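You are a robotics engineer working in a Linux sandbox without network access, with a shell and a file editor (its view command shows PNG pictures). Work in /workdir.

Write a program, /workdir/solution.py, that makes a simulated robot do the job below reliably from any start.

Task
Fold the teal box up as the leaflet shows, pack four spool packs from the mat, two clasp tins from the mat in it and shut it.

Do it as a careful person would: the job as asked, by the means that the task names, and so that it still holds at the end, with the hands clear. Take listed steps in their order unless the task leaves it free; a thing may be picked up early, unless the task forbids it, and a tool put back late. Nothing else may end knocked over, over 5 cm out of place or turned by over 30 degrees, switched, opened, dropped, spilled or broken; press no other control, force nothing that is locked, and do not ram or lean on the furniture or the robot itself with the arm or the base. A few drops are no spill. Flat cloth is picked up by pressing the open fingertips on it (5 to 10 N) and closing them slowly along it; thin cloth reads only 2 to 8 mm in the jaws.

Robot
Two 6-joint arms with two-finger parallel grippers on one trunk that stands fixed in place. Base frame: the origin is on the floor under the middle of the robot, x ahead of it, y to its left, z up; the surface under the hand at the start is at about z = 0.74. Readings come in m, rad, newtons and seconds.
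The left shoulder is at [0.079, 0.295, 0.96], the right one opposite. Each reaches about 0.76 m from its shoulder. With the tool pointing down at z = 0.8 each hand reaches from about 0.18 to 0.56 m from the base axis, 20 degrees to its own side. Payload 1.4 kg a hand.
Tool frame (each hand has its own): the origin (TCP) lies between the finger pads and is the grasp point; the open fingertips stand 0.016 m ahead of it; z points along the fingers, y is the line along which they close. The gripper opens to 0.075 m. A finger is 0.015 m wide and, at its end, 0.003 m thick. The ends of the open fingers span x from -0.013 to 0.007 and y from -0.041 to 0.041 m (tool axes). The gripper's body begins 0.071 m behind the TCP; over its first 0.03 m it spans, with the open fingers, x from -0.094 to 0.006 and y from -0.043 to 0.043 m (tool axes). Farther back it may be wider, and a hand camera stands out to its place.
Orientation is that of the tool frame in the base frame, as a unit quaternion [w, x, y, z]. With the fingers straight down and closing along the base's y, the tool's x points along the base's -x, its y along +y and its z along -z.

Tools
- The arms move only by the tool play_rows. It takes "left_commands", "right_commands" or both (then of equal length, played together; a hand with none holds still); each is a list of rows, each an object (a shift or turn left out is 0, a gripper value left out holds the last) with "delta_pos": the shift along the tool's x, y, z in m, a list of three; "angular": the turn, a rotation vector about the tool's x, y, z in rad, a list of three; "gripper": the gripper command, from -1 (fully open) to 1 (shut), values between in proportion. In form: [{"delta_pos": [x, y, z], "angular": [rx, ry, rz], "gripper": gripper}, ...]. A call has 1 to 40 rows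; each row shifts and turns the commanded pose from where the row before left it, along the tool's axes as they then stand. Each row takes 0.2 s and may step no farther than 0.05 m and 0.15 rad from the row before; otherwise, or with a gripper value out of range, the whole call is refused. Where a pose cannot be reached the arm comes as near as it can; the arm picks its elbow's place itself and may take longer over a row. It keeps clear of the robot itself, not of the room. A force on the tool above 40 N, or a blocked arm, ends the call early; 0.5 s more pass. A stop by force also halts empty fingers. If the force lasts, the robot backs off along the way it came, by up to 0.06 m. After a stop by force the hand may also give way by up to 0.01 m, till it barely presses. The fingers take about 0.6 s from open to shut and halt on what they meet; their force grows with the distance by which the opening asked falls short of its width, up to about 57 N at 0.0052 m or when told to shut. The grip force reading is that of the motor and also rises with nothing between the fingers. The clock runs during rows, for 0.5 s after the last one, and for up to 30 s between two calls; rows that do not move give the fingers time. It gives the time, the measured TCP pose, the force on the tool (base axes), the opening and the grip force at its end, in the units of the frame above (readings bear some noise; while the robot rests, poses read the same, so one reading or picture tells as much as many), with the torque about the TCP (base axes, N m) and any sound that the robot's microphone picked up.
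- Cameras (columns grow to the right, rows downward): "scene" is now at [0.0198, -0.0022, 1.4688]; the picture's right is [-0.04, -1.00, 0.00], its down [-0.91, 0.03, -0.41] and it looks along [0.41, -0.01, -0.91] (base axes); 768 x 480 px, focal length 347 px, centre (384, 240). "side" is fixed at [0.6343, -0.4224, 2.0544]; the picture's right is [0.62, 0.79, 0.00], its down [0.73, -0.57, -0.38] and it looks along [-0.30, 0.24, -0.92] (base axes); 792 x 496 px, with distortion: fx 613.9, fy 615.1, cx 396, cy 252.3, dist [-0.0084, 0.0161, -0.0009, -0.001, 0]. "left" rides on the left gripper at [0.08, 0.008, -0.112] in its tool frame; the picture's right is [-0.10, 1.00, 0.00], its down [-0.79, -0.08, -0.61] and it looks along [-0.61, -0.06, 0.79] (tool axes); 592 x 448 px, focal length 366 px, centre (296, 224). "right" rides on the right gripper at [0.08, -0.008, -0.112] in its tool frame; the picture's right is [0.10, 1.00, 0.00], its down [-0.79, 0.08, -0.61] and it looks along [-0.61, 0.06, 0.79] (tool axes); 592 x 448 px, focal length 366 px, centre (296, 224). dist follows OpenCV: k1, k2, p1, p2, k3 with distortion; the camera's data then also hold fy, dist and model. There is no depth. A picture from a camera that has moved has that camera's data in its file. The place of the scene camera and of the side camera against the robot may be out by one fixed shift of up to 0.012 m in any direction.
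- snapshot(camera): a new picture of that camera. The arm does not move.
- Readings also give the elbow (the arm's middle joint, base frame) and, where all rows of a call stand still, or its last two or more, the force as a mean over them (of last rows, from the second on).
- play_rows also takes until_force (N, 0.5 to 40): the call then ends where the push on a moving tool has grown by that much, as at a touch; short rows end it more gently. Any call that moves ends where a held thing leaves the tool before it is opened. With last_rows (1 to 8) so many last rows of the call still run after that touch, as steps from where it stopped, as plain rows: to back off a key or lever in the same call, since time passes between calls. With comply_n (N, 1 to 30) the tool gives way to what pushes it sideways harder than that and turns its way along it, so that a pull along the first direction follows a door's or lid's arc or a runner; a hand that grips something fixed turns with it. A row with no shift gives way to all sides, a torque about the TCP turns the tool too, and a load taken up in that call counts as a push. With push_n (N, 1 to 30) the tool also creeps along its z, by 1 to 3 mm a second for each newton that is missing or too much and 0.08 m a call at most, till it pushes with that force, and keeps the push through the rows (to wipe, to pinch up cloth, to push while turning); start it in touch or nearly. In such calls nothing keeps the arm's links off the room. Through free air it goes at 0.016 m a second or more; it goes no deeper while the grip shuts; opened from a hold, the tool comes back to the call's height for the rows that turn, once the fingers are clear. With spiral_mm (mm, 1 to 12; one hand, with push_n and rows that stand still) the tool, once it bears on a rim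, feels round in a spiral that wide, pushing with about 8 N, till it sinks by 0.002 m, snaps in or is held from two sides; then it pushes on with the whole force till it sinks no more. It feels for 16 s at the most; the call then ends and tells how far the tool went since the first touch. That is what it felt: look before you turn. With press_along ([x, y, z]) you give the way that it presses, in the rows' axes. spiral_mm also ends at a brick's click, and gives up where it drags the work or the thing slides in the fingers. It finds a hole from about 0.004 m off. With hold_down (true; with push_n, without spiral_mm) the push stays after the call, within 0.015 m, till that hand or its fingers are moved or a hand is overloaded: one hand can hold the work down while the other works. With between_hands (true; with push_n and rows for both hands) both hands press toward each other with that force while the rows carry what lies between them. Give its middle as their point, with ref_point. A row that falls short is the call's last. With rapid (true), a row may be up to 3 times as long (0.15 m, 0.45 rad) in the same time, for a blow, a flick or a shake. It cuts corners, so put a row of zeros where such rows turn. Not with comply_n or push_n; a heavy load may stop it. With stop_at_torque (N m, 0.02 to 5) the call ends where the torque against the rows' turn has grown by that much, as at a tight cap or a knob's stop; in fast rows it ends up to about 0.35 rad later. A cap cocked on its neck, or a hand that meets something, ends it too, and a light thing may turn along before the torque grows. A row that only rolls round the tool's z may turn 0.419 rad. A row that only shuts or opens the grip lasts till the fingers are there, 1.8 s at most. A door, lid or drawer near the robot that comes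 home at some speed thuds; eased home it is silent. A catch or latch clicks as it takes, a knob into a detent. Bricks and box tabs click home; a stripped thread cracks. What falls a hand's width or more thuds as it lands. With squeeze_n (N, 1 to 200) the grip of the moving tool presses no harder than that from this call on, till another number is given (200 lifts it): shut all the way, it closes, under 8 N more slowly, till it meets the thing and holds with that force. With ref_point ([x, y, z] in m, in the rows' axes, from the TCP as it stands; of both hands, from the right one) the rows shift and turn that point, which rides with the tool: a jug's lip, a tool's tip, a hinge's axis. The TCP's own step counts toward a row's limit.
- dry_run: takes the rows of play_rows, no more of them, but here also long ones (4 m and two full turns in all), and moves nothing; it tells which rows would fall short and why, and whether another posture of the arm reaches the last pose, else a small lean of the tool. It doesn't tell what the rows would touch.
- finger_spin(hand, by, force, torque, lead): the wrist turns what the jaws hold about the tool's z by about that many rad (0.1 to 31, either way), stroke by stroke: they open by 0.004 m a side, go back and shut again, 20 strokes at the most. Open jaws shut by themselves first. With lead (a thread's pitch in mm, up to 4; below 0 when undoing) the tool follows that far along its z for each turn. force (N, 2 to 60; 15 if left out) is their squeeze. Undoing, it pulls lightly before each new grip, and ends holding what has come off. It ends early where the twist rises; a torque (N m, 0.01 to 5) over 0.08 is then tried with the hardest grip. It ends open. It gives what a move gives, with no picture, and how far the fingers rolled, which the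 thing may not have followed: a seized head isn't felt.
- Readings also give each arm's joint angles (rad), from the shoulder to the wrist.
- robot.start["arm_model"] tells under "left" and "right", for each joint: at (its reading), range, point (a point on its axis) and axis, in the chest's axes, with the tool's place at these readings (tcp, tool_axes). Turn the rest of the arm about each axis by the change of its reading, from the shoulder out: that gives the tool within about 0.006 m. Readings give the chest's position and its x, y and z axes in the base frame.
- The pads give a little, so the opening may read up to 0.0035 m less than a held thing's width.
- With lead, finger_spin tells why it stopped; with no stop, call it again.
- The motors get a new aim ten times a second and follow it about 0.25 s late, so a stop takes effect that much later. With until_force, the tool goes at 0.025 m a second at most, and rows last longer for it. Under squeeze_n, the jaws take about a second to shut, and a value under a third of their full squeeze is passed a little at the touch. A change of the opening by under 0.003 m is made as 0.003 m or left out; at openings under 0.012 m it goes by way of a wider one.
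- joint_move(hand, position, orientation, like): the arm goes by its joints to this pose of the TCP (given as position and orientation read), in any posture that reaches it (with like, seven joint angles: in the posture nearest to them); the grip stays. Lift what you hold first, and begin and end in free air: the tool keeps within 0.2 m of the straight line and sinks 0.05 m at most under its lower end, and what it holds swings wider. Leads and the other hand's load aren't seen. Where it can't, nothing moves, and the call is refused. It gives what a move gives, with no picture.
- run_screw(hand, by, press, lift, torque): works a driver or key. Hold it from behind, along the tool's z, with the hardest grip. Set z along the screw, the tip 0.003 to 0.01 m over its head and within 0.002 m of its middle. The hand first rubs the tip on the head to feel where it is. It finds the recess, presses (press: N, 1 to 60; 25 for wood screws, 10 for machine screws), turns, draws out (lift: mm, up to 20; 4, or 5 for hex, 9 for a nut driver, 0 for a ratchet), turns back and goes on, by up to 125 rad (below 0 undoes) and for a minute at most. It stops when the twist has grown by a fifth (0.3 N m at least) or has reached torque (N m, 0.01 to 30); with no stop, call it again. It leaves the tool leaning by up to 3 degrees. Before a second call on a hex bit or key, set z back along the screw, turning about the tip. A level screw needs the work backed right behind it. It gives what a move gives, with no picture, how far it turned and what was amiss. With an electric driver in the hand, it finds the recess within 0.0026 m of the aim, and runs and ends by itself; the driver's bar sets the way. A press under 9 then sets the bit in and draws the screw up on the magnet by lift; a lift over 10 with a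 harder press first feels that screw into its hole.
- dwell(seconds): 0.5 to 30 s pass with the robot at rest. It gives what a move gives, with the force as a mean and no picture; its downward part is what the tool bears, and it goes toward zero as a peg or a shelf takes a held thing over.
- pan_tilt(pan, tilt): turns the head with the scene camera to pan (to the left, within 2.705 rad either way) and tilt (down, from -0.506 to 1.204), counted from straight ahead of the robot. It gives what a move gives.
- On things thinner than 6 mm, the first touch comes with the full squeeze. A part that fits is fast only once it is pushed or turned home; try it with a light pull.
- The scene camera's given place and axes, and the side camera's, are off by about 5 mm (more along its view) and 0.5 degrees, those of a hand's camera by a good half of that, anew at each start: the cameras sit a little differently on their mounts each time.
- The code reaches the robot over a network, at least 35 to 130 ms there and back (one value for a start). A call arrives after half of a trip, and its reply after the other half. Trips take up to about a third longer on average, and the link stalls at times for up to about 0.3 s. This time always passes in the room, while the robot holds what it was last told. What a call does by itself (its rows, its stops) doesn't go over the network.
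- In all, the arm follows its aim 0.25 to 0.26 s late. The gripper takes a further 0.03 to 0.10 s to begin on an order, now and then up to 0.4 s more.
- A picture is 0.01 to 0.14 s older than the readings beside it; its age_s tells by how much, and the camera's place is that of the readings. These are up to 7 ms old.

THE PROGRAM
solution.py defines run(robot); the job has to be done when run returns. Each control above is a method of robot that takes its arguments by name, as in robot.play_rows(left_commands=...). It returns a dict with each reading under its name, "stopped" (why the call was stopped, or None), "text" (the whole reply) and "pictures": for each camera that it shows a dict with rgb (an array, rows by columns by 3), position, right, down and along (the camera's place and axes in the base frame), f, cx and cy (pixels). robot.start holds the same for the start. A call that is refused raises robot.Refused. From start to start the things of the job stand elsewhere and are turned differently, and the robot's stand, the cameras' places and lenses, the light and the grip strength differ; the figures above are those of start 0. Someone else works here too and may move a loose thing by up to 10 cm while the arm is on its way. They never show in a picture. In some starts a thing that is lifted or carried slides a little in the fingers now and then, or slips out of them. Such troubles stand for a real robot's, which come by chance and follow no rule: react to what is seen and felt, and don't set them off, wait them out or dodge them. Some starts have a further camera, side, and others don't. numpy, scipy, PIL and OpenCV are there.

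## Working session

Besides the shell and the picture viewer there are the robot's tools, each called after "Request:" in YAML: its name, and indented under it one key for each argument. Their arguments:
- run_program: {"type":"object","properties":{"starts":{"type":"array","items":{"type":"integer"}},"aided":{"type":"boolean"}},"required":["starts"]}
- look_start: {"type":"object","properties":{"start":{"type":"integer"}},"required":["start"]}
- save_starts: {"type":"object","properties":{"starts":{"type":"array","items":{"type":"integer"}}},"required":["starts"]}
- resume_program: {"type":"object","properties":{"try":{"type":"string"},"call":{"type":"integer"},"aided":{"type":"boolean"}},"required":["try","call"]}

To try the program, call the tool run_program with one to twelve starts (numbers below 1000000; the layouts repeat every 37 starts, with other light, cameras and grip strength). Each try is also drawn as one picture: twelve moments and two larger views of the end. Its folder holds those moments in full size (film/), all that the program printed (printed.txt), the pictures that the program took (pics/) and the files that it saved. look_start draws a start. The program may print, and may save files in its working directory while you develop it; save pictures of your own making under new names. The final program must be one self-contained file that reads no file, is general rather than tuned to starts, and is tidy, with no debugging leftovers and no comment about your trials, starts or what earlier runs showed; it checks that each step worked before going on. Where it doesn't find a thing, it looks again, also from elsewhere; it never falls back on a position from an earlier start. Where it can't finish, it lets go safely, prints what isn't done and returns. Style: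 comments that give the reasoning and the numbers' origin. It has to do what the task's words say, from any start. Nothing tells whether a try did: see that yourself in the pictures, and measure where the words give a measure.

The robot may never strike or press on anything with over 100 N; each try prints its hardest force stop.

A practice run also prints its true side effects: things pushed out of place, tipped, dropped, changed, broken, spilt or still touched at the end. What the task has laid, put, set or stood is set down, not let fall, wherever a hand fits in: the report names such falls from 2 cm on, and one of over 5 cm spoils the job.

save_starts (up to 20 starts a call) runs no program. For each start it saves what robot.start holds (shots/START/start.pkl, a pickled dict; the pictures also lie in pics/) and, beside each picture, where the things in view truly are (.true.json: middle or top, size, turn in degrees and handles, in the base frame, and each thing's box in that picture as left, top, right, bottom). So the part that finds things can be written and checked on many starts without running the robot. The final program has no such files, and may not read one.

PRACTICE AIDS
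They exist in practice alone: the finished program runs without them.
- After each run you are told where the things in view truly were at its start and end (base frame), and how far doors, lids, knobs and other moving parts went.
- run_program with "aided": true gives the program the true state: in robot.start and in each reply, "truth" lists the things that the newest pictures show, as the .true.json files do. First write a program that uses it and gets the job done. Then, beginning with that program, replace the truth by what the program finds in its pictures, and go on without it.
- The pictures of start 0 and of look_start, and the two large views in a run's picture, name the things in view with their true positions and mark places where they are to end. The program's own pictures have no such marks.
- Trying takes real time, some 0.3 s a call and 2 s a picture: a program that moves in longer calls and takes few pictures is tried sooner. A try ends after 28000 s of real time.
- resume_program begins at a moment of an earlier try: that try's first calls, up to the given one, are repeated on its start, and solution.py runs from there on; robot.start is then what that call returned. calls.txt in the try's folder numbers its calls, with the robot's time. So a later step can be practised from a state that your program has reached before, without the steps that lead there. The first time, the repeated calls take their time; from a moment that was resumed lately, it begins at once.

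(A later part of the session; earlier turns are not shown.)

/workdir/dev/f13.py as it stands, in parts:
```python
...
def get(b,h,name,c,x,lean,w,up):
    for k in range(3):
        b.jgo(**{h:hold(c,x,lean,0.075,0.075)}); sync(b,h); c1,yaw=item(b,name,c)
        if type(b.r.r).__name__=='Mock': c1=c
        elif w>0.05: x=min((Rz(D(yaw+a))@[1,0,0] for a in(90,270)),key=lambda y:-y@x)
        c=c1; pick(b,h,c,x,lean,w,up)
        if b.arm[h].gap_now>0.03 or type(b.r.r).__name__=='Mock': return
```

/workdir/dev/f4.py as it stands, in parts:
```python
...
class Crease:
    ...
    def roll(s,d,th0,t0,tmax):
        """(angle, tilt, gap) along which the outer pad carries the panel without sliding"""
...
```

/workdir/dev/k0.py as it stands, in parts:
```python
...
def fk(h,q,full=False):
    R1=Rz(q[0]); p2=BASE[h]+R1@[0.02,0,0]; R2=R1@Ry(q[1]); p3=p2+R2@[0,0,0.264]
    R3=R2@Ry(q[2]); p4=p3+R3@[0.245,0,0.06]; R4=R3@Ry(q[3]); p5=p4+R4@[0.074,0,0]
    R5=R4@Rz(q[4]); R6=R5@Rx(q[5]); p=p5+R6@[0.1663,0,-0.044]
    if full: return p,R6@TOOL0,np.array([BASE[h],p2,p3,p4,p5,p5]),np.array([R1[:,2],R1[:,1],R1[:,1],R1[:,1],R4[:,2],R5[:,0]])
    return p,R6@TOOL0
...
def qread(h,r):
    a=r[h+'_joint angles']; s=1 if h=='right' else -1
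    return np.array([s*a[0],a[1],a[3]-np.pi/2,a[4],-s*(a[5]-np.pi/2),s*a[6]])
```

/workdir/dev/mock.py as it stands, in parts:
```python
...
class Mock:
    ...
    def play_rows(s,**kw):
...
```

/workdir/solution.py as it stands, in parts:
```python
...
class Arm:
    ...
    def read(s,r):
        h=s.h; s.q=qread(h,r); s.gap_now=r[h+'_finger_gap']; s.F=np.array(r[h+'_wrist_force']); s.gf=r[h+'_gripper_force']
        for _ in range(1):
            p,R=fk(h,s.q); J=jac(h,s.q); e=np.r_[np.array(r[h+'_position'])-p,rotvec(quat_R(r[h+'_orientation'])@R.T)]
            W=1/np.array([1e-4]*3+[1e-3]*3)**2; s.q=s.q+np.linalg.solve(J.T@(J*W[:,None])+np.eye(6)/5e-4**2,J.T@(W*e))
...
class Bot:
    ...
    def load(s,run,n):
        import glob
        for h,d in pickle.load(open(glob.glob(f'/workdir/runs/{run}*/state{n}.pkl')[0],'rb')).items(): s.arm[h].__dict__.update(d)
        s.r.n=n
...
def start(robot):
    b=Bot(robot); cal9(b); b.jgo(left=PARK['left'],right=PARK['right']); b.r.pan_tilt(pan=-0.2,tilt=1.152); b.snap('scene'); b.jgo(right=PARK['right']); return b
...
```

View /workdir/view/a.png

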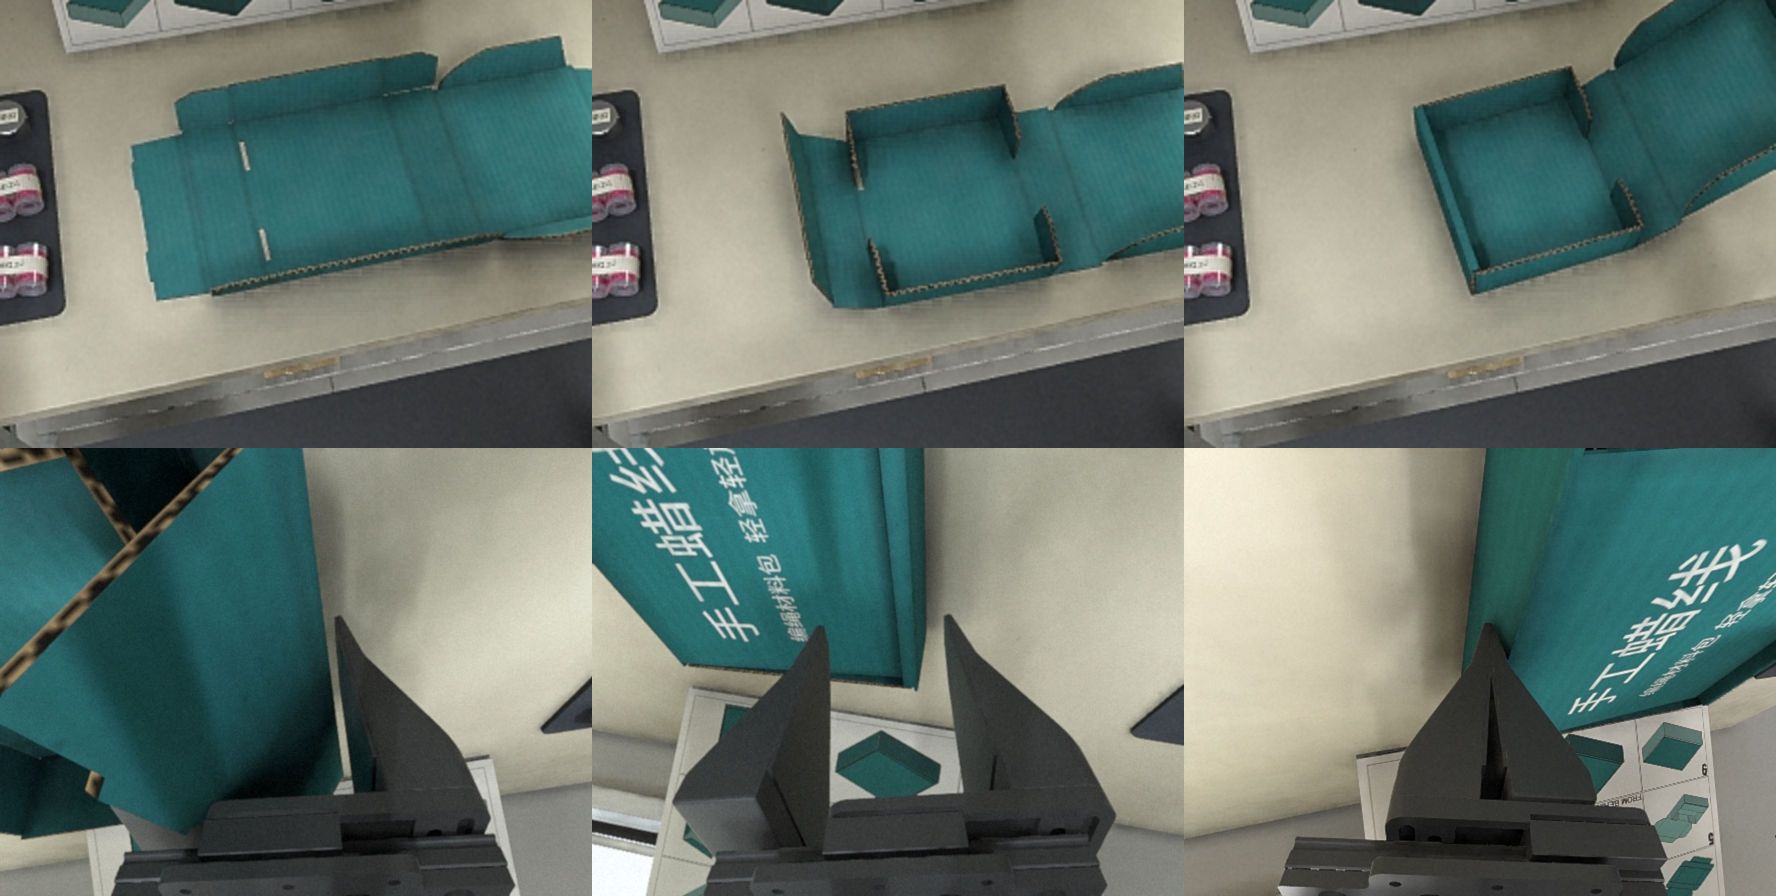

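```bash
cd /workdir; python3 - <<'E'
exec(open('dev/k0.py').read())
np.set_printoptions(precision=4,suppress=True,linewidth=200)
C=[];E=[];H=[];P=[]
for n in range(37):
    s=pickle.load(open(f'shots/{n}/start.pkl','rb')); C.append(s['chest position']); H.append(s['head pan, tilt'])
    for h in('left','right'):
        p,R=fk(h,qread(h,s)); E.append(np.r_[p-s[h+'_position']]); P.append(np.r_[s[h+'_position'],h=='left'])
print(np.min(C,0),np.max(C,0),np.abs(E).max(0),np.min(H,0),np.max(H,0)); P=np.array(P)
for k in(0,1): print(P[P[:,3]==k].min(0),P[P[:,3]==k].max(0))
print(s.keys(), {k:(v if k!='rgb' else v.shape) for k,v in s['pictures']['scene'].items()})
print([ (int(pickle.load(open(f'shots/{n}/start.pkl','rb'))['pictures']['left']['f']),'dist' in pickle.load(open(f'shots/{n}/start.pkl','rb'))['pictures']['scene']) for n in range(0,37,4)])
E
grep -h "def run" -A16 runs/082_start9/solution.py | tail -17 | cut -c1-260;  grep -h "def run" -A16 runs/083_start9/solution.py | tail -17 | cut -c1-260; cut -c1-150 runs/082_start9/printed.txt | head -12; cut -c1-150 runs/083_start9/printed.txt;  cut -c1-150 runs/086_start9/printed.txt | head -22
```

```text
[-0.0001 -0.0002  0.9598] [0.0002 0.0002 0.9603] [0.0007 0.0008 0.0007] [-0.548  0.827] [0.243 1.201]
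[ 0.2574 -0.2839  0.9505  0.    ] [ 0.372  -0.0063  1.0161  0.    ]
[0.2224 0.0794 0.9491 1.    ] [0.3593 0.582  1.0149 1.    ]
dict_keys(['stopped', 'text', 'clock', 'left_position', 'left_orientation', 'left_wrist_force', 'left_wrist_torque', 'left_finger_gap', 'left_gripper_force', 'left_joint angles', 'left_elbow', 'right_position', 'right_orientation', 'right_wrist_force', 'right_wrist_torque', 'right_finger_gap', 'right_gripper_force', 'right_joint angles', 'right_elbow', 'chest position', 'chest axes', 'head pan, tilt', 'pictures', 'arm_model']) {'position': array([ 0.022 , -0.0025,  1.4705]), 'right': array([-0.0371, -0.9993,  0.    ]), 'down': array([-0.9017,  0.0335, -0.431 ]), 'along': array([ 0.4307, -0.016 , -0.9023]), 'f': 390.2, 'cx': 384.0, 'cy': 240.0, 'age_s': 0.034, 'rgb': (480, 768, 3)}
[(365, False), (365, False), (365, False), (365, False), (365, False), (365, False), (365, False), (365, False), (365, False), (365, False)]
def run(robot):
    b,mock=begin(robot,'070',237); h='right'; A=b.R
    if mock: b.r.r.place(Frame(0.400,-0.223,D(9)))
    else: unpin(b,'left')
    b.jgo(left=PARK['left'])
    tot=lambda: ang(b,'inner wall')+ang(b,'wall top')
    b.jgo(right=(b.R.goal[0]+UP*0.02,b.R.goal[1]))
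    carry(b,'right',true_frame(b),Frame(0.39,-0.15,D(5)),wall=81); B=true_frame(b)
    handover(b,Crease(B.p(-0.02,0.1396,0),B.v,-B.u,0.0577,20),Crease(B.p(0.045,0.1396,0),B.v,-B.u,0.0595,0)); a=tot(); b.jgo(left=PARK['left']); B=true_frame(b)
    erect(b,h,Crease(B.p(0,0.1396,0),B.v,-B.u,0.0577,12),a or 22,42,first=True); rise(b,h,0.03); a=tot(); B=true_frame(b)
    C=Crease(B.p(-0.0965,-0.035,0),-B.u,-B.v,0.053,24); brace(b,'right',C)
    def front(): B=true_frame(b); return Crease(B.p(0,0.0865,0),B.v,-B.u,0.0598,20)
    hoist(b,'left',front(),a or 70)
    tuck(b,'left',front(),ang(b,'front wall') or 25)
    unbrace(b,'right',C); b.jgo(right=PARK['right'],left=PARK['left']); b.snap('scene'); b.jgo(right=PARK['right']); print(b.n,b.truth())
def run(robot):
    b,mock=begin(robot,'070',237); h='right'; A=b.R
    if mock: b.r.r.place(Frame(0.400,-0.223,D(9)))
    else: unpin(b,'left')
    b.jgo(left=PARK['left'])
    tot=lambda: ang(b,'inner wall')+ang(b,'wall top')
    b.jgo(right=(b.R.goal[0]+UP*0.02,b.R.goal[1]))
    carry(b,'right',true_frame(b),Frame(0.39,-0.15,D(5)),wall=81); B=true_frame(b)
    handover(b,Crease(B.p(-0.02,0.1396,0),B.v,-B.u,0.0577,20),Crease(B.p(0.052,0.1396,0),B.v,-B.u,0.0606,0)); a=tot(); rise(b,h,0.04); B=true_frame(b)
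    C=Crease(B.p(-0.0965,-0.035,0),-B.u,-B.v,0.053,24); brace(b,'right',C)
    def front(u=0): B=true_frame(b); return Crease(B.p(u,0.0865,0),B.v,-B.u,0.0598,20)
    over(b,'left',front(-0.02),a or 22)
    tuck(b,'left',front(),ang(b,'front wall') or 50)
    unbrace(b,'right',C); b.jgo(right=PARK['right'],left=PARK['left']); b.snap('scene'); b.jgo(right=PARK['right']); print(b.n,b.truth())
244 carried e [-2 -1  1] g45.3/0 F [ 0 -1 -4] [390 -149 5] lbe=89 lfe=88 rbe=89 rfe=89 rs=81
249 shut d10 z6 t-2 g70/11 H5 N18 [389 -146 5] lfe=88 ls=88 rfe=89 rs=81
250  crack d3 z6 t18 g62/4 H5 N10 [389 -148 5] iw=11 lfe=88 ls=88 rfe=89 rs=81 wt=12
251 down I46,28 O62,8 /0 H4 N4 gap121 [389 -148 5] iw=11 lfe=88 ls=88 rfe=89 rs=81 wt=12
252 under I28,30 O45,11 /2 H3 N-7 gap76 [389 -148 5] iw=11 lfe=88 ls=88 rfe=89 rs=81 wt=12
253 take I23,40 O40,21 /2 H3 N-7 gap50 [389 -149 5] iw=14 lfe=88 ls=88 rfe=89 rs=81 wt=20
253  pin d4 z6 t18 g68/0 H-4 N18 [389 -149 5] iw=14 lfe=88 ls=88 rfe=89 rs=81 wt=20
254 sweep46 I11,53 O27,34 /2 H4 N-8 gap32 [389 -149 5] iw=14 lfe=88 ls=88 rfe=89 rs=81 wt=41
   ! 255 [('left hand out of', 'row 3 (row 3: the arm would meet the other arm; short by 0.003 m and 0.0 rad)')]
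Traceback (most recent call last):
244 carried e [-2 -1  2] g45.3/0 F [ 0 -1 -4] [389 -150 5] lbe=89 lfe=88 rbe=90 rfe=89 rs=81
249 shut d9 z6 t-2 g70/9 H4 N22 [389 -147 5] lfe=88 ls=88 rfe=89 rs=81
250  crack d3 z6 t18 g63/6 H6 N13 [389 -147 5] iw=12 lfe=88 ls=88 rfe=89 rs=81 wt=12
251 down I47,29 O62,10 /0 H3 N4 gap123 [389 -147 5] iw=12 lfe=88 ls=88 rfe=89 rs=81 wt=12
252 under I28,30 O45,10 /2 H3 N-7 gap78 [389 -147 5] iw=12 lfe=88 ls=88 rfe=89 rs=81 wt=12
253 take I24,39 O40,19 /2 H3 N-8 gap49 [389 -148 5] iw=14 lfe=88 ls=88 rfe=89 rs=81 wt=20
253  pin d1 z6 t18 g67/0 H-4 N21 [389 -148 5] iw=14 lfe=88 ls=88 rfe=89 rs=81 wt=20
254 sweep43 I16,49 O32,29 /2 H5 N-8 gap36 [388 -148 5] iw=14 lfe=88 ls=88 rfe=89 rs=81 wt=34
255 sweep56 I6,57 O22,38 /2 H4 N-7 gap30 [388 -148 5] iw=14 lfe=88 ls=88 rfe=89 rs=81 wt=51
257 off I101,117 O117,98 /0 H-2 N-5 gap94 [388 -148 5] lfe=88 ls=88 rfe=89 rs=81 wt=28
263 brace d48 z5 t4 g53/0 H6 N22 [388 -148 5] lbe=89 rbe=89 rfe=89 rs=89
265 under I79,22 O95,3 /0 H5 N4 gap205 [388 -148 5] fw=3 iw=4 lfe=88 rbe=89 rfe=89 rs=89 wt=37
266 over (75,52) [0. 0.] I44,90 O59,70 /0 H3 N-6 gap150 [389 -148 5] fw=37 iw=7 lfe=88 rbe=89 rfe=89 rs=89 wt=48
267 over (45,80) [ 2. -2.] I50,67 O52,65 /39 H4 N-6 gap144 [389 -148 5] fw=34 iw=6 lfe=88 rbe=89 rfe=89 rs=89 wt=43
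268 over (8,91) [ 1.1 -0.2] I4,92 O5,90 /39 H8 N3 gap108 [389 -148 5] fw=65 iw=6 lfe=88 rbe=89 rfe=89 rs=89 wt=46
269 over (-28,87) [ 1.4 -0. ] I-30,88 O-28,85 /40 H7 N5 gap86 [389 -148 5] fw=87 iw=6 lfe=89 rbe=89 rfe=89 rs=89 wt=46
270 over (-36,80) [1.4 0.2] I-39,80 O-37,78 /40 H7 N6 gap83 [389 -148 5] fw=90 iw=8 lfe=90 rbe=89 rfe=90 rs=89 wt=53
271 over (-43,66) [1.6 0.4] I-44,63 O-42,60 /39 H4 N6 gap102 [389 -148 5] fw=90 iw=10 lfe=90 rbe=89 rfe=90 rs=89 wt=77
272 over (-44,53) [1.5 1.1] I-43,48 O-41,46 /39 H3 N8 gap114 [389 -148 5] fw=90 iw=12 lfe=90 rbe=89 rfe=90 rs=90 wt=96
273 over (-43,45) [1.2 2. ] I-44,45 O-42,42 /39 H-1 N8 gap130 [389 -148 5] fw=90 iw=15 lfe=90 rbe=89 rfe=90 rs=90 wt=98
274 held I-44,45 O-42,42 /39 H0 N8 gap129 [389 -148 5] fw=90 iw=15 lfe=90 rbe=89 rfe=90 rs=90 wt=98
275 off I64,117 O66,114 /39 H-6 N-4 gap178 [389 -148 5] fw=52 lbe=89 rbe=89 rfe=89 rs=89 wt=56
277 under I-29,91 O20,30 /0 H7 N3 gap123 [389 -148 5] fw=73 iw=2 lfe=88 rbe=89 rfe=89 rs=89 wt=66
278 raise (15,40) [0. 0.] I-46,109 O2,47 /0 H5 N-6 gap84 [389 -148 5] fw=90 lfe=90 rbe=89 rfe=90 rs=89 wt=56
279 raise (4,42) [ 2.  -1.1] I-48,103 O1,43 /0 H10 N3 gap91 [389 -148 5] fw=90 lfe=90 rbe=89 rfe=90 rs=89 wt=56
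280 tuck-30 (-28,74 3,37) dz-1.2 I-31,80 O-0,42 /2 H5 N7 gap95 [390 -150 4] fw=90 lfe=90 rbe=89 rfe=90 rs=88 wt=56
281 tuck-15 (-32,65 3,31) dz-2.0 I-36,70 O-1,35 /1 H12 N5 gap94 [390 -150 4] fw=90 iw=2 lfe=90 rbe=89 rfe=90 rs=88 wt=67
282 tuck0 (-35,56 2,29) dz-2.7 I-39,57 O-2,30 /0 H10 N8 gap119 [390 -150 4] fw=90 iw=7 lfe=90 rbe=89 rfe=90 rs=89 wt=86
283 tuck15 (-36,47 2,25) dz-2.8 I-39,46 O-1,24 /1 H4 N7 gap114 [390 -150 4] fw=90 iw=14 lfe=90 rbe=89 rfe=90 rs=90 wt=98
284 tuck30 (-35,39 2,23) dz-2.6 I-37,40 O-1,23 /2 H6 N9 gap97 [390 -150 4] fw=90 iw=26 lfe=90 rbe=89 rfe=90 rs=90 wt=98
285 tuck45 (-31,32 1,21) dz-2.7 I-34,29 O-0,18 /2 H5 N5 gap76 [390 -150 4] fw=90 iw=46 lfe=90 rbe=89 rfe=90 rs=90 wt=98
286 tuck60 (-25,25 2,20) dz-2.2 I-27,23 O-1,18 /3 H8 N5 gap56 [390 -150 4] fw=90 iw=62 lfe=90 rbe=89 rfe=90 rs=90 wt=97
287 tuck75 (-17,22 2,19) dz-1.9 I-25,23 O-2,19 /46 H11 N2 gap41 [390 -150 4] fw=89 iw=64 lfe=90 rbe=89 rfe=90 rs=90 wt=96
288 ease I-23,22 O-1,19 /44 H9 N4 gap54 [390 -150 4] fw=89 iw=66 lfe=90 rbe=89 rfe=90 rs=90 wt=95
289 squeeze I-24,22 O-2,21 /43 H11 N3 gap22 [390 -150 4] fw=89 iw=68 lfe=90 rbe=89 rfe=90 rs=90 wt=93
291 off I-46,93 O32,94 /0 H-0 N-4 gap50 [390 -150 4] fw=52 iw=37 lfe=88 rbe=89 rfe=89 rs=89 wt=58
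293 unbraced e [-3  1  1] g74.8/0 F [-6  5  0] [391 -150 4] fw=52 iw=37 lfe=88 rbe=89 rfe=89 rlw=92 wt=57
296 [391 -150 4] lbe=89 llw=87 rbe=89 rlw=92
286 unbraced e [-4 -1  1] g75.0/0 F [-7  3  0] [390 -150 4] fw=90 iw=50 lfe=90 rbe=89 rfe=90 rlw=92 rs=90 wt=98
287 down I-28,19 O2,15 /1 H6 N4 gap129 [391 -149 4] fw=90 iw=57 lfe=90 ls=90 rbe=89 rfe=90 rs=90 wt=98
288 down I-31,14 O-0,12 /2 H10 N4 gap108 [393 -151 3] fw=90 iw=58 lfe=90 ls=90 rbe=89 rfe=90 rs=90 wt=97
289 squeeze24 22.9 I-37,15 O-11,14 /17 H11 N3 gap98 [396 -161 4] fw=88.9 iw=69.1 lfe=89.6 ls=90.0 rbe=89.1 rfe=89.6 rs=89.8 wt=92.5
290 squeeze19 17.2 I-32,16 O-12,15 /15 H-9 N4 gap105 [397 -163 4] fw=88.9 iw=90.7 lfe=89.6 ls=89.9 rbe=88.9 rfe=89.5 rs=88.6 wt=78.1
   ! 291 stopped in row 4 (left hand): the held thing left the tool; the commanded pose i [('stopped in row 4', 'the held thing left the tool; the com
292 squeeze15 12.3 I-21,6 O-5,6 /2 H-11 N1 gap112 [395 -157 5] fw=89.7 iw=106.8 lfe=89.6 ls=89.8 rbe=88.7 rfe=89.6 rs=88.3 wt=69.9
   ! 293 stopped in row 4 (left hand): the held thing left the tool; the commanded pose i [('stopped in row 4', 'the held thing left the tool; the com
294 squeeze12 8.8 I-17,6 O-5,6 /25 H-6 N0 gap115 [395 -156 4] fw=89.7 iw=102.0 lfe=89.6 rbe=88.6 rfe=89.6 rlw=92.0 rs=88.6 wt=78.4
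clock: 769.1
left_position: [0.3856, -0.0736, 0.7632]
left_orientation: [0.195, 0.016, 0.981, 0.015]
left_wrist_force: [2.6, -5.7, 0.4]
left_mean force: [2.93, -5.81, 0.73]
left_wrist_torque: [-0.04, -0.02, 0.07]
left_finger_gap: 0.0088
left_gripper_force: 25.3
left_joint angles: [0.897, 0.972, 0.0, 1.26, 0.675, 1.888, 0.827]
left_elbow: [0.2091, 0.1141, 1.1089]
right_position: [0.3061, -0.2816, 0.8407]
right_orientation: [0.14, -0.67, 0.684, 0.252]
right_wrist_force: [-6.4, 2.8, 1.0]
```

```bash
mkdir -p /workdir/src; cd /workdir/src; cat > p0_head.py <<'E'
"""Fold the teal mailer box, pack it from the mat and shut it.

The arms are soft, their readings are some degrees off and the card springs
back, so the program works like this:

1. The flat blank, whose outline is known, serves as the target on which the
   head camera and both arms are calibrated.
2. Every fold is bent past its angle, by as much as the crease springs back.
3. After every stroke a hinged model of the box is fitted to a new picture; the
   next stroke is chosen by what that shows.
4. Before each step the box is slid to where the arms can do it best.

Lengths are in m, forces in N, joint angles in rad, all other angles in degrees.
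"""
from collections import namedtuple
from itertools import product

import cv2
import numpy as np
from scipy.optimize import least_squares
from scipy.spatial import cKDTree
from scipy.spatial.distance import cdist
from scipy.spatial.transform import Rotation

X, Y, UP = np.eye(3)
TABLE = 0.74  # height of the table top
SIDES = ('left', 'right')
NO_PUSH = np.zeros(6)


class Setback(Exception):
    """A stroke did not go as planned; look again and try anew."""


class GiveUp(Exception):
    """The job cannot be finished."""


# ------------------------------------------------------------------- geometry

def spin(vector):
    """Matrix of a rotation vector (rad)."""
    return cv2.Rodrigues(np.asarray(vector, float))[0]


def turn(axis, angle):
    """Matrix of a turn about a unit axis."""
    return spin(axis * np.radians(angle))


def rotvec(R):
    return Rotation.from_matrix(R).as_rotvec()


def cross(a, b):
    """Cross product of two plain vectors (much quicker than numpy's)."""
    return np.array([a[1] * b[2] - a[2] * b[1], a[2] * b[0] - a[0] * b[2], a[0] * b[1] - a[1] * b[0]])


def ray(angle):
    """Unit vector in a plane."""
    return np.array([np.cos(np.radians(angle)), np.sin(np.radians(angle))])


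def bearing(vector):
    return np.degrees(np.arctan2(vector[1], vector[0]))


def upright(x, lean=0):
    """Fingers down, the tool's x along the level vector x; lean tips the hand toward its camera."""
    return np.array([x, cross(-UP, x), -UP]).T @ turn(Y, -lean)


def wrench(force, torque=(0, 0, 0)):
    return np.r_[force, torque]


# Where the middle between the fingertips' ends is to be, how the tool stands, the
# opening asked for (None: as before) and the wrench that the tips are to give.
Aim = namedtuple('Aim', 'p R gap push', defaults=(None, NO_PUSH))


def raised(aim, height):
    return aim._replace(p=aim.p + UP * height)


class Frame:
    """A place on the table: origin on its top, turned about the vertical."""

    def __init__(self, x, y, yaw):
        self.origin, self.R = np.array([x, y, TABLE]), turn(UP, yaw)

    def place(self, points):
        return self.origin + np.asarray(points) @ self.R.T

    def outward(self, aim):
        return Aim(self.place(aim.p), self.R @ aim.R, aim.gap, (aim.push.reshape(2, 3) @ self.R.T).ravel())

    def inward(self, aim):
        return Aim((aim.p - self.origin) @ self.R, self.R.T @ aim.R, aim.gap)

E
cat > p1_arm.py <<'E'

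# ----------------------------------------------------------------------- arms

# Link lengths and ranges are those of robot.start["arm_model"]. Its third joint is
# locked; the other six are counted so that both arms have the same formulas.
SHOULDER = {'left': np.array([0.06, 0.3, 0.96]), 'right': np.array([0.06, -0.3, 0.96])}
UPPER_ARM, FOREARM, WRIST = 0.264, np.array([0.245, 0, 0.06]), 0.074
TCP_FROM_WRIST = np.array([0.044, 0, 0.1663])  # in tool axes
TOOL_AT_ZERO = np.array([[0, 0, 1.], [0, 1, 0], [-1, 0, 0]])
Q_LOW = np.array([-2.58, -1.535, -1.535, -1.535, -1.535, -2.059])
Q_HIGH = np.array([2.58, 2.059, 1.483, 1.535, 1.535, 2.059])
ELBOW_LIMIT = -0.92  # straighter than this, small offsets throw the hand about
TIP = 0.016  # the fingers' ends stand this far ahead of the TCP
WIDE = 0.075  # the jaws' full opening
# Out of the head camera's view of the table, high above everything on it.
PARKED = {'left': np.array([0.7, 0.1, 0, 1.4, 0, 0]), 'right': np.array([-0.9, 0.1, 0, 1.4, 0, 0])}

# How the joints answer, identified from commanded against read angles and from hand
# pictures: each is a spring (N m/rad) that stops short by a friction band (rad), which
# grows with its load. Unseen by the motors, the links sag and flex (rad/N m) and have play.
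STIFFNESS = np.array([80, 80, 80, 10, 10, 10.])
BAND, BAND_PER_LOAD, DROOP = np.array([0.007, 0.007, 0.006, 0.018, 0.0165, 0.014]), 0.0022, 0.0005
SAG = np.array([0, 0.0015, 0.0005, 0.009, 0.009, 0])
FLEX = np.array([0, 0, 0.001, 0.008, 0.010, 0.010])
PLAY = np.array([0.003, 0.0005, 0, 0.001, 0.001, 0])
LINK_WEIGHTS = np.array([1.2, 0.9, 0.45, 0.4, 0.7]) * 9.8

# The hand cameras' nominal mounts in the tool frame, as the task gives them.
LENS_AXES = {'left': spin([-0.4966, -0.5472, 1.6017]), 'right': spin([-0.5334, -0.4836, 1.4156])}
LENS_PLACE = {'left': np.array([0.08, 0.0078, -0.1115]), 'right': np.array([0.08, -0.0078, -0.1115])}


def forward(side, q):
    """TCP, tool axes, and each joint's place and axis."""
    R1 = spin(UP * q[0])
    R2, R3, R4 = (R1 @ spin(Y * a) for a in np.cumsum(q[1:4]))
    R5 = R4 @ spin(UP * q[4])
    R = R5 @ spin(X * q[5]) @ TOOL_AT_ZERO
    joints = np.cumsum([SHOULDER[side], R1[:, 0] * 0.02, R2[:, 2] * UPPER_ARM, R3 @ FOREARM,
                        R4[:, 0] * WRIST, np.zeros(3)], axis=0)
    axes = np.array([UP, R1[:, 1], R1[:, 1], R1[:, 1], R4[:, 2], R5[:, 0]])
    return joints[5] + R @ TCP_FROM_WRIST, R, joints, axes


def jacobian(side, q):
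    p, _, joints, axes = forward(side, q)
    return np.vstack([cross(axes.T, (p - joints).T), axes.T])


def inverse(side, p, R):
    """Joint angles (elbow up) for any array of TCP poses; NaN where out of reach."""
    w = p - R @ TCP_FROM_WRIST - SHOULDER[side]
    q1 = np.arctan2(w[..., 1], w[..., 0])
    c, s = np.cos(q1), np.sin(q1)
    (yx, yy, yz), (zx, zy, zz) = ((c * R[..., 0, k] + s * R[..., 1, k], c * R[..., 1, k] - s * R[..., 0, k],
                                   R[..., 2, k]) for k in (1, 2))
    q5 = np.arcsin(np.clip(zy, -1, 1))
    pitch = (np.arctan2(-zz, zx) + np.pi / 2) % (2 * np.pi) - np.pi / 2
    c, s = np.cos(pitch), np.sin(pitch)
    q6 = np.arctan2(s * yx + c * yz, np.cos(q5) * yy - np.sin(q5) * (c * yx - s * yz))
    out, up = np.hypot(w[..., 0], w[..., 1]) - 0.02 - WRIST * c, w[..., 2] + WRIST * s
    span = np.hypot(out, up)
    cosine = (UPPER_ARM ** 2 + span ** 2 - FOREARM @ FOREARM) / (2 * UPPER_ARM * span)
    q2 = np.arctan2(out, up) - np.arccos(np.where(abs(cosine) <= 1, cosine, np.nan))
    fore = np.arctan2(UPPER_ARM * np.cos(q2) - up, out - UPPER_ARM * np.sin(q2)) + np.arctan2(FOREARM[2], FOREARM[0])
    return np.stack([q1, q2, fore - q2, pitch - fore, q5, q6], axis=-1)


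def joint_slack(q):
    """How far the nearest joint is from its limit; -1 where out of reach."""
    slack = np.minimum(np.minimum(q - Q_LOW, Q_HIGH - q).min(axis=-1), q[..., 2] - ELBOW_LIMIT)
    return np.nan_to_num(slack, nan=-1)


def gravity(side, q):
    """Torque of the arm's own weight on each joint."""
    _, R, joints, axes = forward(side, q)
    middles = np.vstack([(joints[1:4] + joints[2:5]) / 2, joints[4], joints[4] + R[:, 2] * 0.07])
    torques = np.zeros(6)
    for j in range(1, 6):
        moment = LINK_WEIGHTS[j - 1:] @ (middles[j - 1:] - joints[j])
        torques[j] = axes[j, 1] * moment[0] - axes[j, 0] * moment[1]
    return torques


def hand_balls(gap):
    """Balls (x, y, z from the fingertips, radius) that fill the hand, by the task's measures."""
    balls = [(x, s * (gap / 2 + 0.002 + 0.01 * k), -0.004 - 0.083 * k, 0.004 + 0.008 * k)
             for s in (-1, 1) for k in np.linspace(0, 1, 5) for x in (0.003, -0.003 - 0.04 * k, -0.009 - 0.075 * k)]
    balls += [(x, y, z, 0.018) for x in (-0.078, -0.044, -0.01) for y in (-0.035, 0, 0.035) for z in (-0.104, -0.135)]
    return np.array(balls + [(0.08, 0, -0.13, 0.024), (0.04, 0, -0.135, 0.014), (-0.044, 0, -0.18, 0.045)])


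def arm_balls(side, q):
    """Balls (centres, radii) round hand and forearm, sized to where dry_run keeps the arms apart."""
    p, R, joints, axes = forward(side, q)
    rods = [(p + R @ a, p + R @ b, r) for a, b, r in (
        ((0, 0, 0), (-0.03, 0, -0.07), 0.008), ((-0.044, -0.04, -0.136), (-0.044, 0.04, -0.136), 0.015),
        ((-0.072, 0, -0.09), (-0.016, 0, -0.09), 0.018), ((-0.044, 0, -0.11), -TCP_FROM_WRIST, 0.025),
        ((0.08, 0, -0.115), (0, 0, -0.13), 0.012))]
    rods += [(joints[3], joints[4], 0.041), (joints[2], joints[3], 0.047), (joints[3], joints[3], 0.053),
             (joints[4] - axes[4] * 0.009, joints[4] + axes[4] * 0.065, 0.034)]
    return np.vstack([np.linspace(a, b, 7) for a, b, _ in rods]), np.repeat([r for *_, r in rods], 7)


def apart(one, other):
    """Room between two sets of balls."""
    return (cdist(one[0], other[0]) - one[1][:, None] - other[1]).min()


class Arm:
    """One arm: where its fingertips truly are, and the rows that bring them to an aim."""

    def __init__(self, side, reply):
        self.side = side
        # Found by calibration: joint offsets, a shift of the hand, turn and shift of its camera.
        self.errors = np.zeros(15)
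        self.read(reply)
        self.gap = self.opening
        self.settle()

    def read(self, reply):
        side = self.side
        a, s = reply[side + '_joint angles'], 1 if side == 'right' else -1
        q = np.array([s * a[0], a[1], a[3] - np.pi / 2, a[4], s * (np.pi / 2 - a[5]), s * a[6]])
        self.reading = (np.array(reply[side + '_position']),
                        Rotation.from_quat(np.roll(reply[side + '_orientation'], -1)).as_matrix())
        self.q, self.opening, self.grip = q, reply[side + '_finger_gap'], reply[side + '_gripper_force']

    def settle(self):
        """At the start and after a stop, the commanded pose is the measured one."""
        self.commanded = self.reading
        self.q_wanted, self.q_sent = self.q.copy(), self.q.copy()
        self.heading, self.push = np.zeros(6), NO_PUSH
        self.goal = self.pose()

    def true_angles(self, q, errors=None):
        errors = self.errors if errors is None else errors
        q = q + errors[:6] + SAG * gravity(self.side, q)
        J = jacobian(self.side, q)
        return q + J.T @ np.linalg.solve(J @ J.T + np.eye(6) * 1e-4, wrench(errors[6:9]))

    def tips_at(self, q, errors=None):
        p, R = forward(self.side, self.true_angles(q, errors))[:2]
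        return Aim(p + R[:, 2] * TIP, R)

    def links(self):
        """The read angles less what play and flex take: the links trail the motors."""
        lag = self.q_sent - self.q
        return self.q - PLAY * np.tanh(lag / 0.005) - FLEX * STIFFNESS * lag

    def pose(self):
        return self.tips_at(self.links())._replace(gap=self.opening)

    def lens_at(self, q, errors=None):
        """Place and axes of the hand camera."""
        errors = self.errors if errors is None else errors
        p, R = self.tips_at(q, errors)[:2]
        return (p + R @ (LENS_PLACE[self.side] + errors[12:] - UP * TIP),
                R @ LENS_AXES[self.side] @ spin(errors[9:12]))

    def rough(self, p, R):
        """Joint angles for arrays of fingertip poses, good enough for planning."""
        return inverse(self.side, p - self.errors[6:9] - R[..., 2] * TIP, R) - self.errors[:6] - SAG * 0.5

    def solve(self, aim):
        q = self.rough(aim.p, aim.R)
        if joint_slack(q) < -0.1:
            raise Setback(f'the {self.side} hand cannot reach {aim.p.round(3)}')
        for _ in range(2):
            p, R = self.tips_at(q)[:2]
            twist = rotvec(aim.R @ R.T)
            miss = wrench(aim.p - p - cross(twist, aim.R[:, 2] * TIP), twist)
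            q = q + np.linalg.solve(jacobian(self.side, q + self.errors[:6]), miss)
        return np.clip(q, Q_LOW, Q_HIGH)

    def row(self, q, gap, push):
        """The next row: the wanted angles, plus the friction band, plus the springs' wind-up for the push."""
        side, windup = self.side, np.zeros(6)
        if push.any():
            actual = self.true_angles(q)
            lever = forward(side, actual)[1][:, 2] * TIP
            torques = jacobian(side, actual).T @ wrench(push[:3], push[3:] + cross(lever, push[:3]))
            windup = torques * (1 / STIFFNESS + FLEX)
            # The robot counts an arm as blocked when it is 0.11 m or 0.35 rad behind its command.
            lag = np.linalg.norm((jacobian(side, q) @ windup).reshape(2, 3), axis=1)
            windup /= max(1, lag[0] / 0.085, lag[1] / 0.28)
        self.heading = np.clip(self.heading + (q - self.q_wanted) / 0.003, -1, 1)
        self.q_wanted, self.gap, self.push = q, gap, push
        weight = gravity(side, q)
        band = (BAND + BAND_PER_LOAD * abs(weight + windup * STIFFNESS)) * (1 + FLEX * STIFFNESS) + PLAY
        self.q_sent = np.clip(q + band * self.heading - DROOP * weight + windup, Q_LOW, Q_HIGH)
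        (p0, R0), (p, R) = self.commanded, forward(side, self.q_sent)[:2]
        shift, twist = R0.T @ (p - p0), rotvec(R0.T @ R)
        excess = max(1, np.linalg.norm(shift) / 0.0495, np.linalg.norm(twist) / 0.148)  # a row's limits
        shift, twist = (shift / excess).round(4), (twist / excess).round(4)
        self.commanded = (p0 + R0 @ shift, R0 @ spin(twist))
        return {'delta_pos': shift.tolist(), 'angular': twist.tolist(),
                'gripper': float(np.clip(1 - 2 * gap / WIDE, -1, 1))}

    def steps(self, aims, speed, turning, closing):
        """Straight lines through the aims, as one (angles, opening, push) a row."""
        last, steps = self.goal._replace(gap=self.gap, push=self.push), []
        for aim in aims:
            aim = aim._replace(gap=last.gap if aim.gap is None else aim.gap)
            twist = rotvec(last.R.T @ aim.R)
            rows = max(np.linalg.norm(aim.p - last.p) / speed, np.linalg.norm(twist) / turning,
                       abs(aim.gap - last.gap) / closing, np.linalg.norm((aim.push - last.push)[:3]) / 3, 1)
            for k in np.linspace(0, 1, int(np.ceil(rows - 1e-6)) + 1)[1:]:
                q = self.solve(Aim(last.p + (aim.p - last.p) * k, last.R @ spin(twist * k)))
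                steps.append((q, last.gap + (aim.gap - last.gap) * k, last.push + (aim.push - last.push) * k))
            last = aim
        return steps + steps[-1:], last


class Rig:
    """Both arms and the calls that move them."""

    def __init__(self, robot):
        self.robot, self.heard = robot, ''
        self.arms = {side: Arm(side, robot.start) for side in SIDES}

    def take(self, reply):
        for arm in self.arms.values():
            arm.read(reply)
        self.heard += str(reply.get('heard') or '')

    def play(self, steps, **options):
        """Play each arm's steps together; the shorter list holds its last one."""
        done, count, lost = 0, max(map(len, steps.values())), 0
        while done < count:
            rows = {side + '_commands': [self.arms[side].row(*own[min(k, len(own) - 1)])
                                         for k in range(done, min(count, done + 40))] for side, own in steps.items()}
            reply = self.robot.play_rows(**rows, **options)
            self.take(reply)
            stopped = str(reply['stopped'] or '')
            if 'held thing' in stopped and lost < 3:
                # Card that gives way in the jaws is reported like a lost thing, and the stop
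                # takes the push off both hands: wind them up again and go on from that row.
                for side, arm in self.arms.items():
                    arm.commanded = arm.reading
                    steps.setdefault(side, [(arm.q_wanted, arm.gap, arm.push)])
                done = min(count - 1, done + next((int(w) for w in stopped.split() if w.isdigit()), 1))
                count, lost = max(count, done + 3), lost + 1
                continue
            if stopped:
                for arm in self.arms.values():
                    arm.settle()
                raise Setback(stopped)
            short = [key for key in reply if 'out of reach' in key]
            if short:
                self.sync_all = True
                for side in steps:
                    self.arms[side].settle()
                raise Setback(f'{short[0]}: {reply[short[0]]}')
            done += 40

    def go(self, aims, speed=0.015, turning=0.09, closing=0.006, **options):
        """Take each named hand straight through its aims; the rates are per row (0.2 s)."""
        plans = {side: self.arms[side].steps(own, speed, turning, closing) for side, own in aims.items()}
        for side, (_, last) in plans.items():
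            self.arms[side].goal = last
        self.play({side: steps for side, (steps, _) in plans.items()}, **options)

    def swing(self, routes, gap=None):
        """Take each named arm by its joints through a list of postures."""
        steps = {}
        for side, route in routes.items():
            arm = self.arms[side]
            last, steps[side] = arm.q_wanted, []
            for q in route:
                move = np.linalg.norm((jacobian(side, (q + last) / 2) @ (q - last)).reshape(2, 3), axis=1)
                count = int(max(move[0] / 0.025, move[1] / 0.09, abs(q - last).max() / 0.12)) + 2
                steps[side] += [(between, arm.gap if gap is None else gap, NO_PUSH)
                                for between in np.linspace(last, q, count + 1)[1:]]
                last = q
            steps[side].append(steps[side][-1])
            arm.goal = arm.tips_at(last)
        self.play(steps)

    def sync(self, side):
        """Rows are relative, so small errors add up; a joint move sets the command outright."""
        p, R = self.arms[side].commanded
        quaternion = np.roll(Rotation.from_matrix(R).as_quat(), 1)
        try:
            self.take(self.robot.joint_move(hand=side, position=p.tolist(), orientation=quaternion.tolist()))
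        except self.robot.Refused:
            pass  # the command stays as the rows left it

E
cd /workdir; grep -h "out of" runs/0[5-9]*/printed.txt | cut -c1-220 | head -5; grep -h -o "'[a-z ]*hand out of[a-z ]*'" runs/*/printed.txt | sort | uniq -c; grep -h "out of reach" -r runs/*/printed.txt | head -3 | cut -c1-300
```

```text
   ! 11 [('right hand out of reach, approached as far as the arm can', 'row 2 (row 2: the arm woul
   ! 282 [('left hand out of', 'row 1 (row 1: the arm would meet the other arm; short by 0.015 m and 0.035 rad)')]
   ! 255 [('left hand out of', 'row 3 (row 3: the arm would meet the other arm; short by 0.003 m and 0.0 rad)')]
      2 'left hand out of'
right hand out of reach, approached as far as the arm can: row 13 (row 13: joint 4 at its end (1 is at the shoulder); short by 0.008 m and 0.017 rad)
dict_keys(['stopped', 'text', 'clock', 'left_position', 'left_orientation', 'left_wrist_force', 'left_wrist_torque', 'left_finger_gap', 'left_gripper_force', 'left_joint angles', 'left_elbow', 'right_position', 'right_orientation', 'right_wrist_force', 'right_wrist_torque', 'right_finger_gap', 'righ
   ! None [('right hand out of reach, approached as far as the arm can', 'row 18 (row 18: the arm would meet the other arm; short by 0.002 m and 0.087 rad)')]
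```

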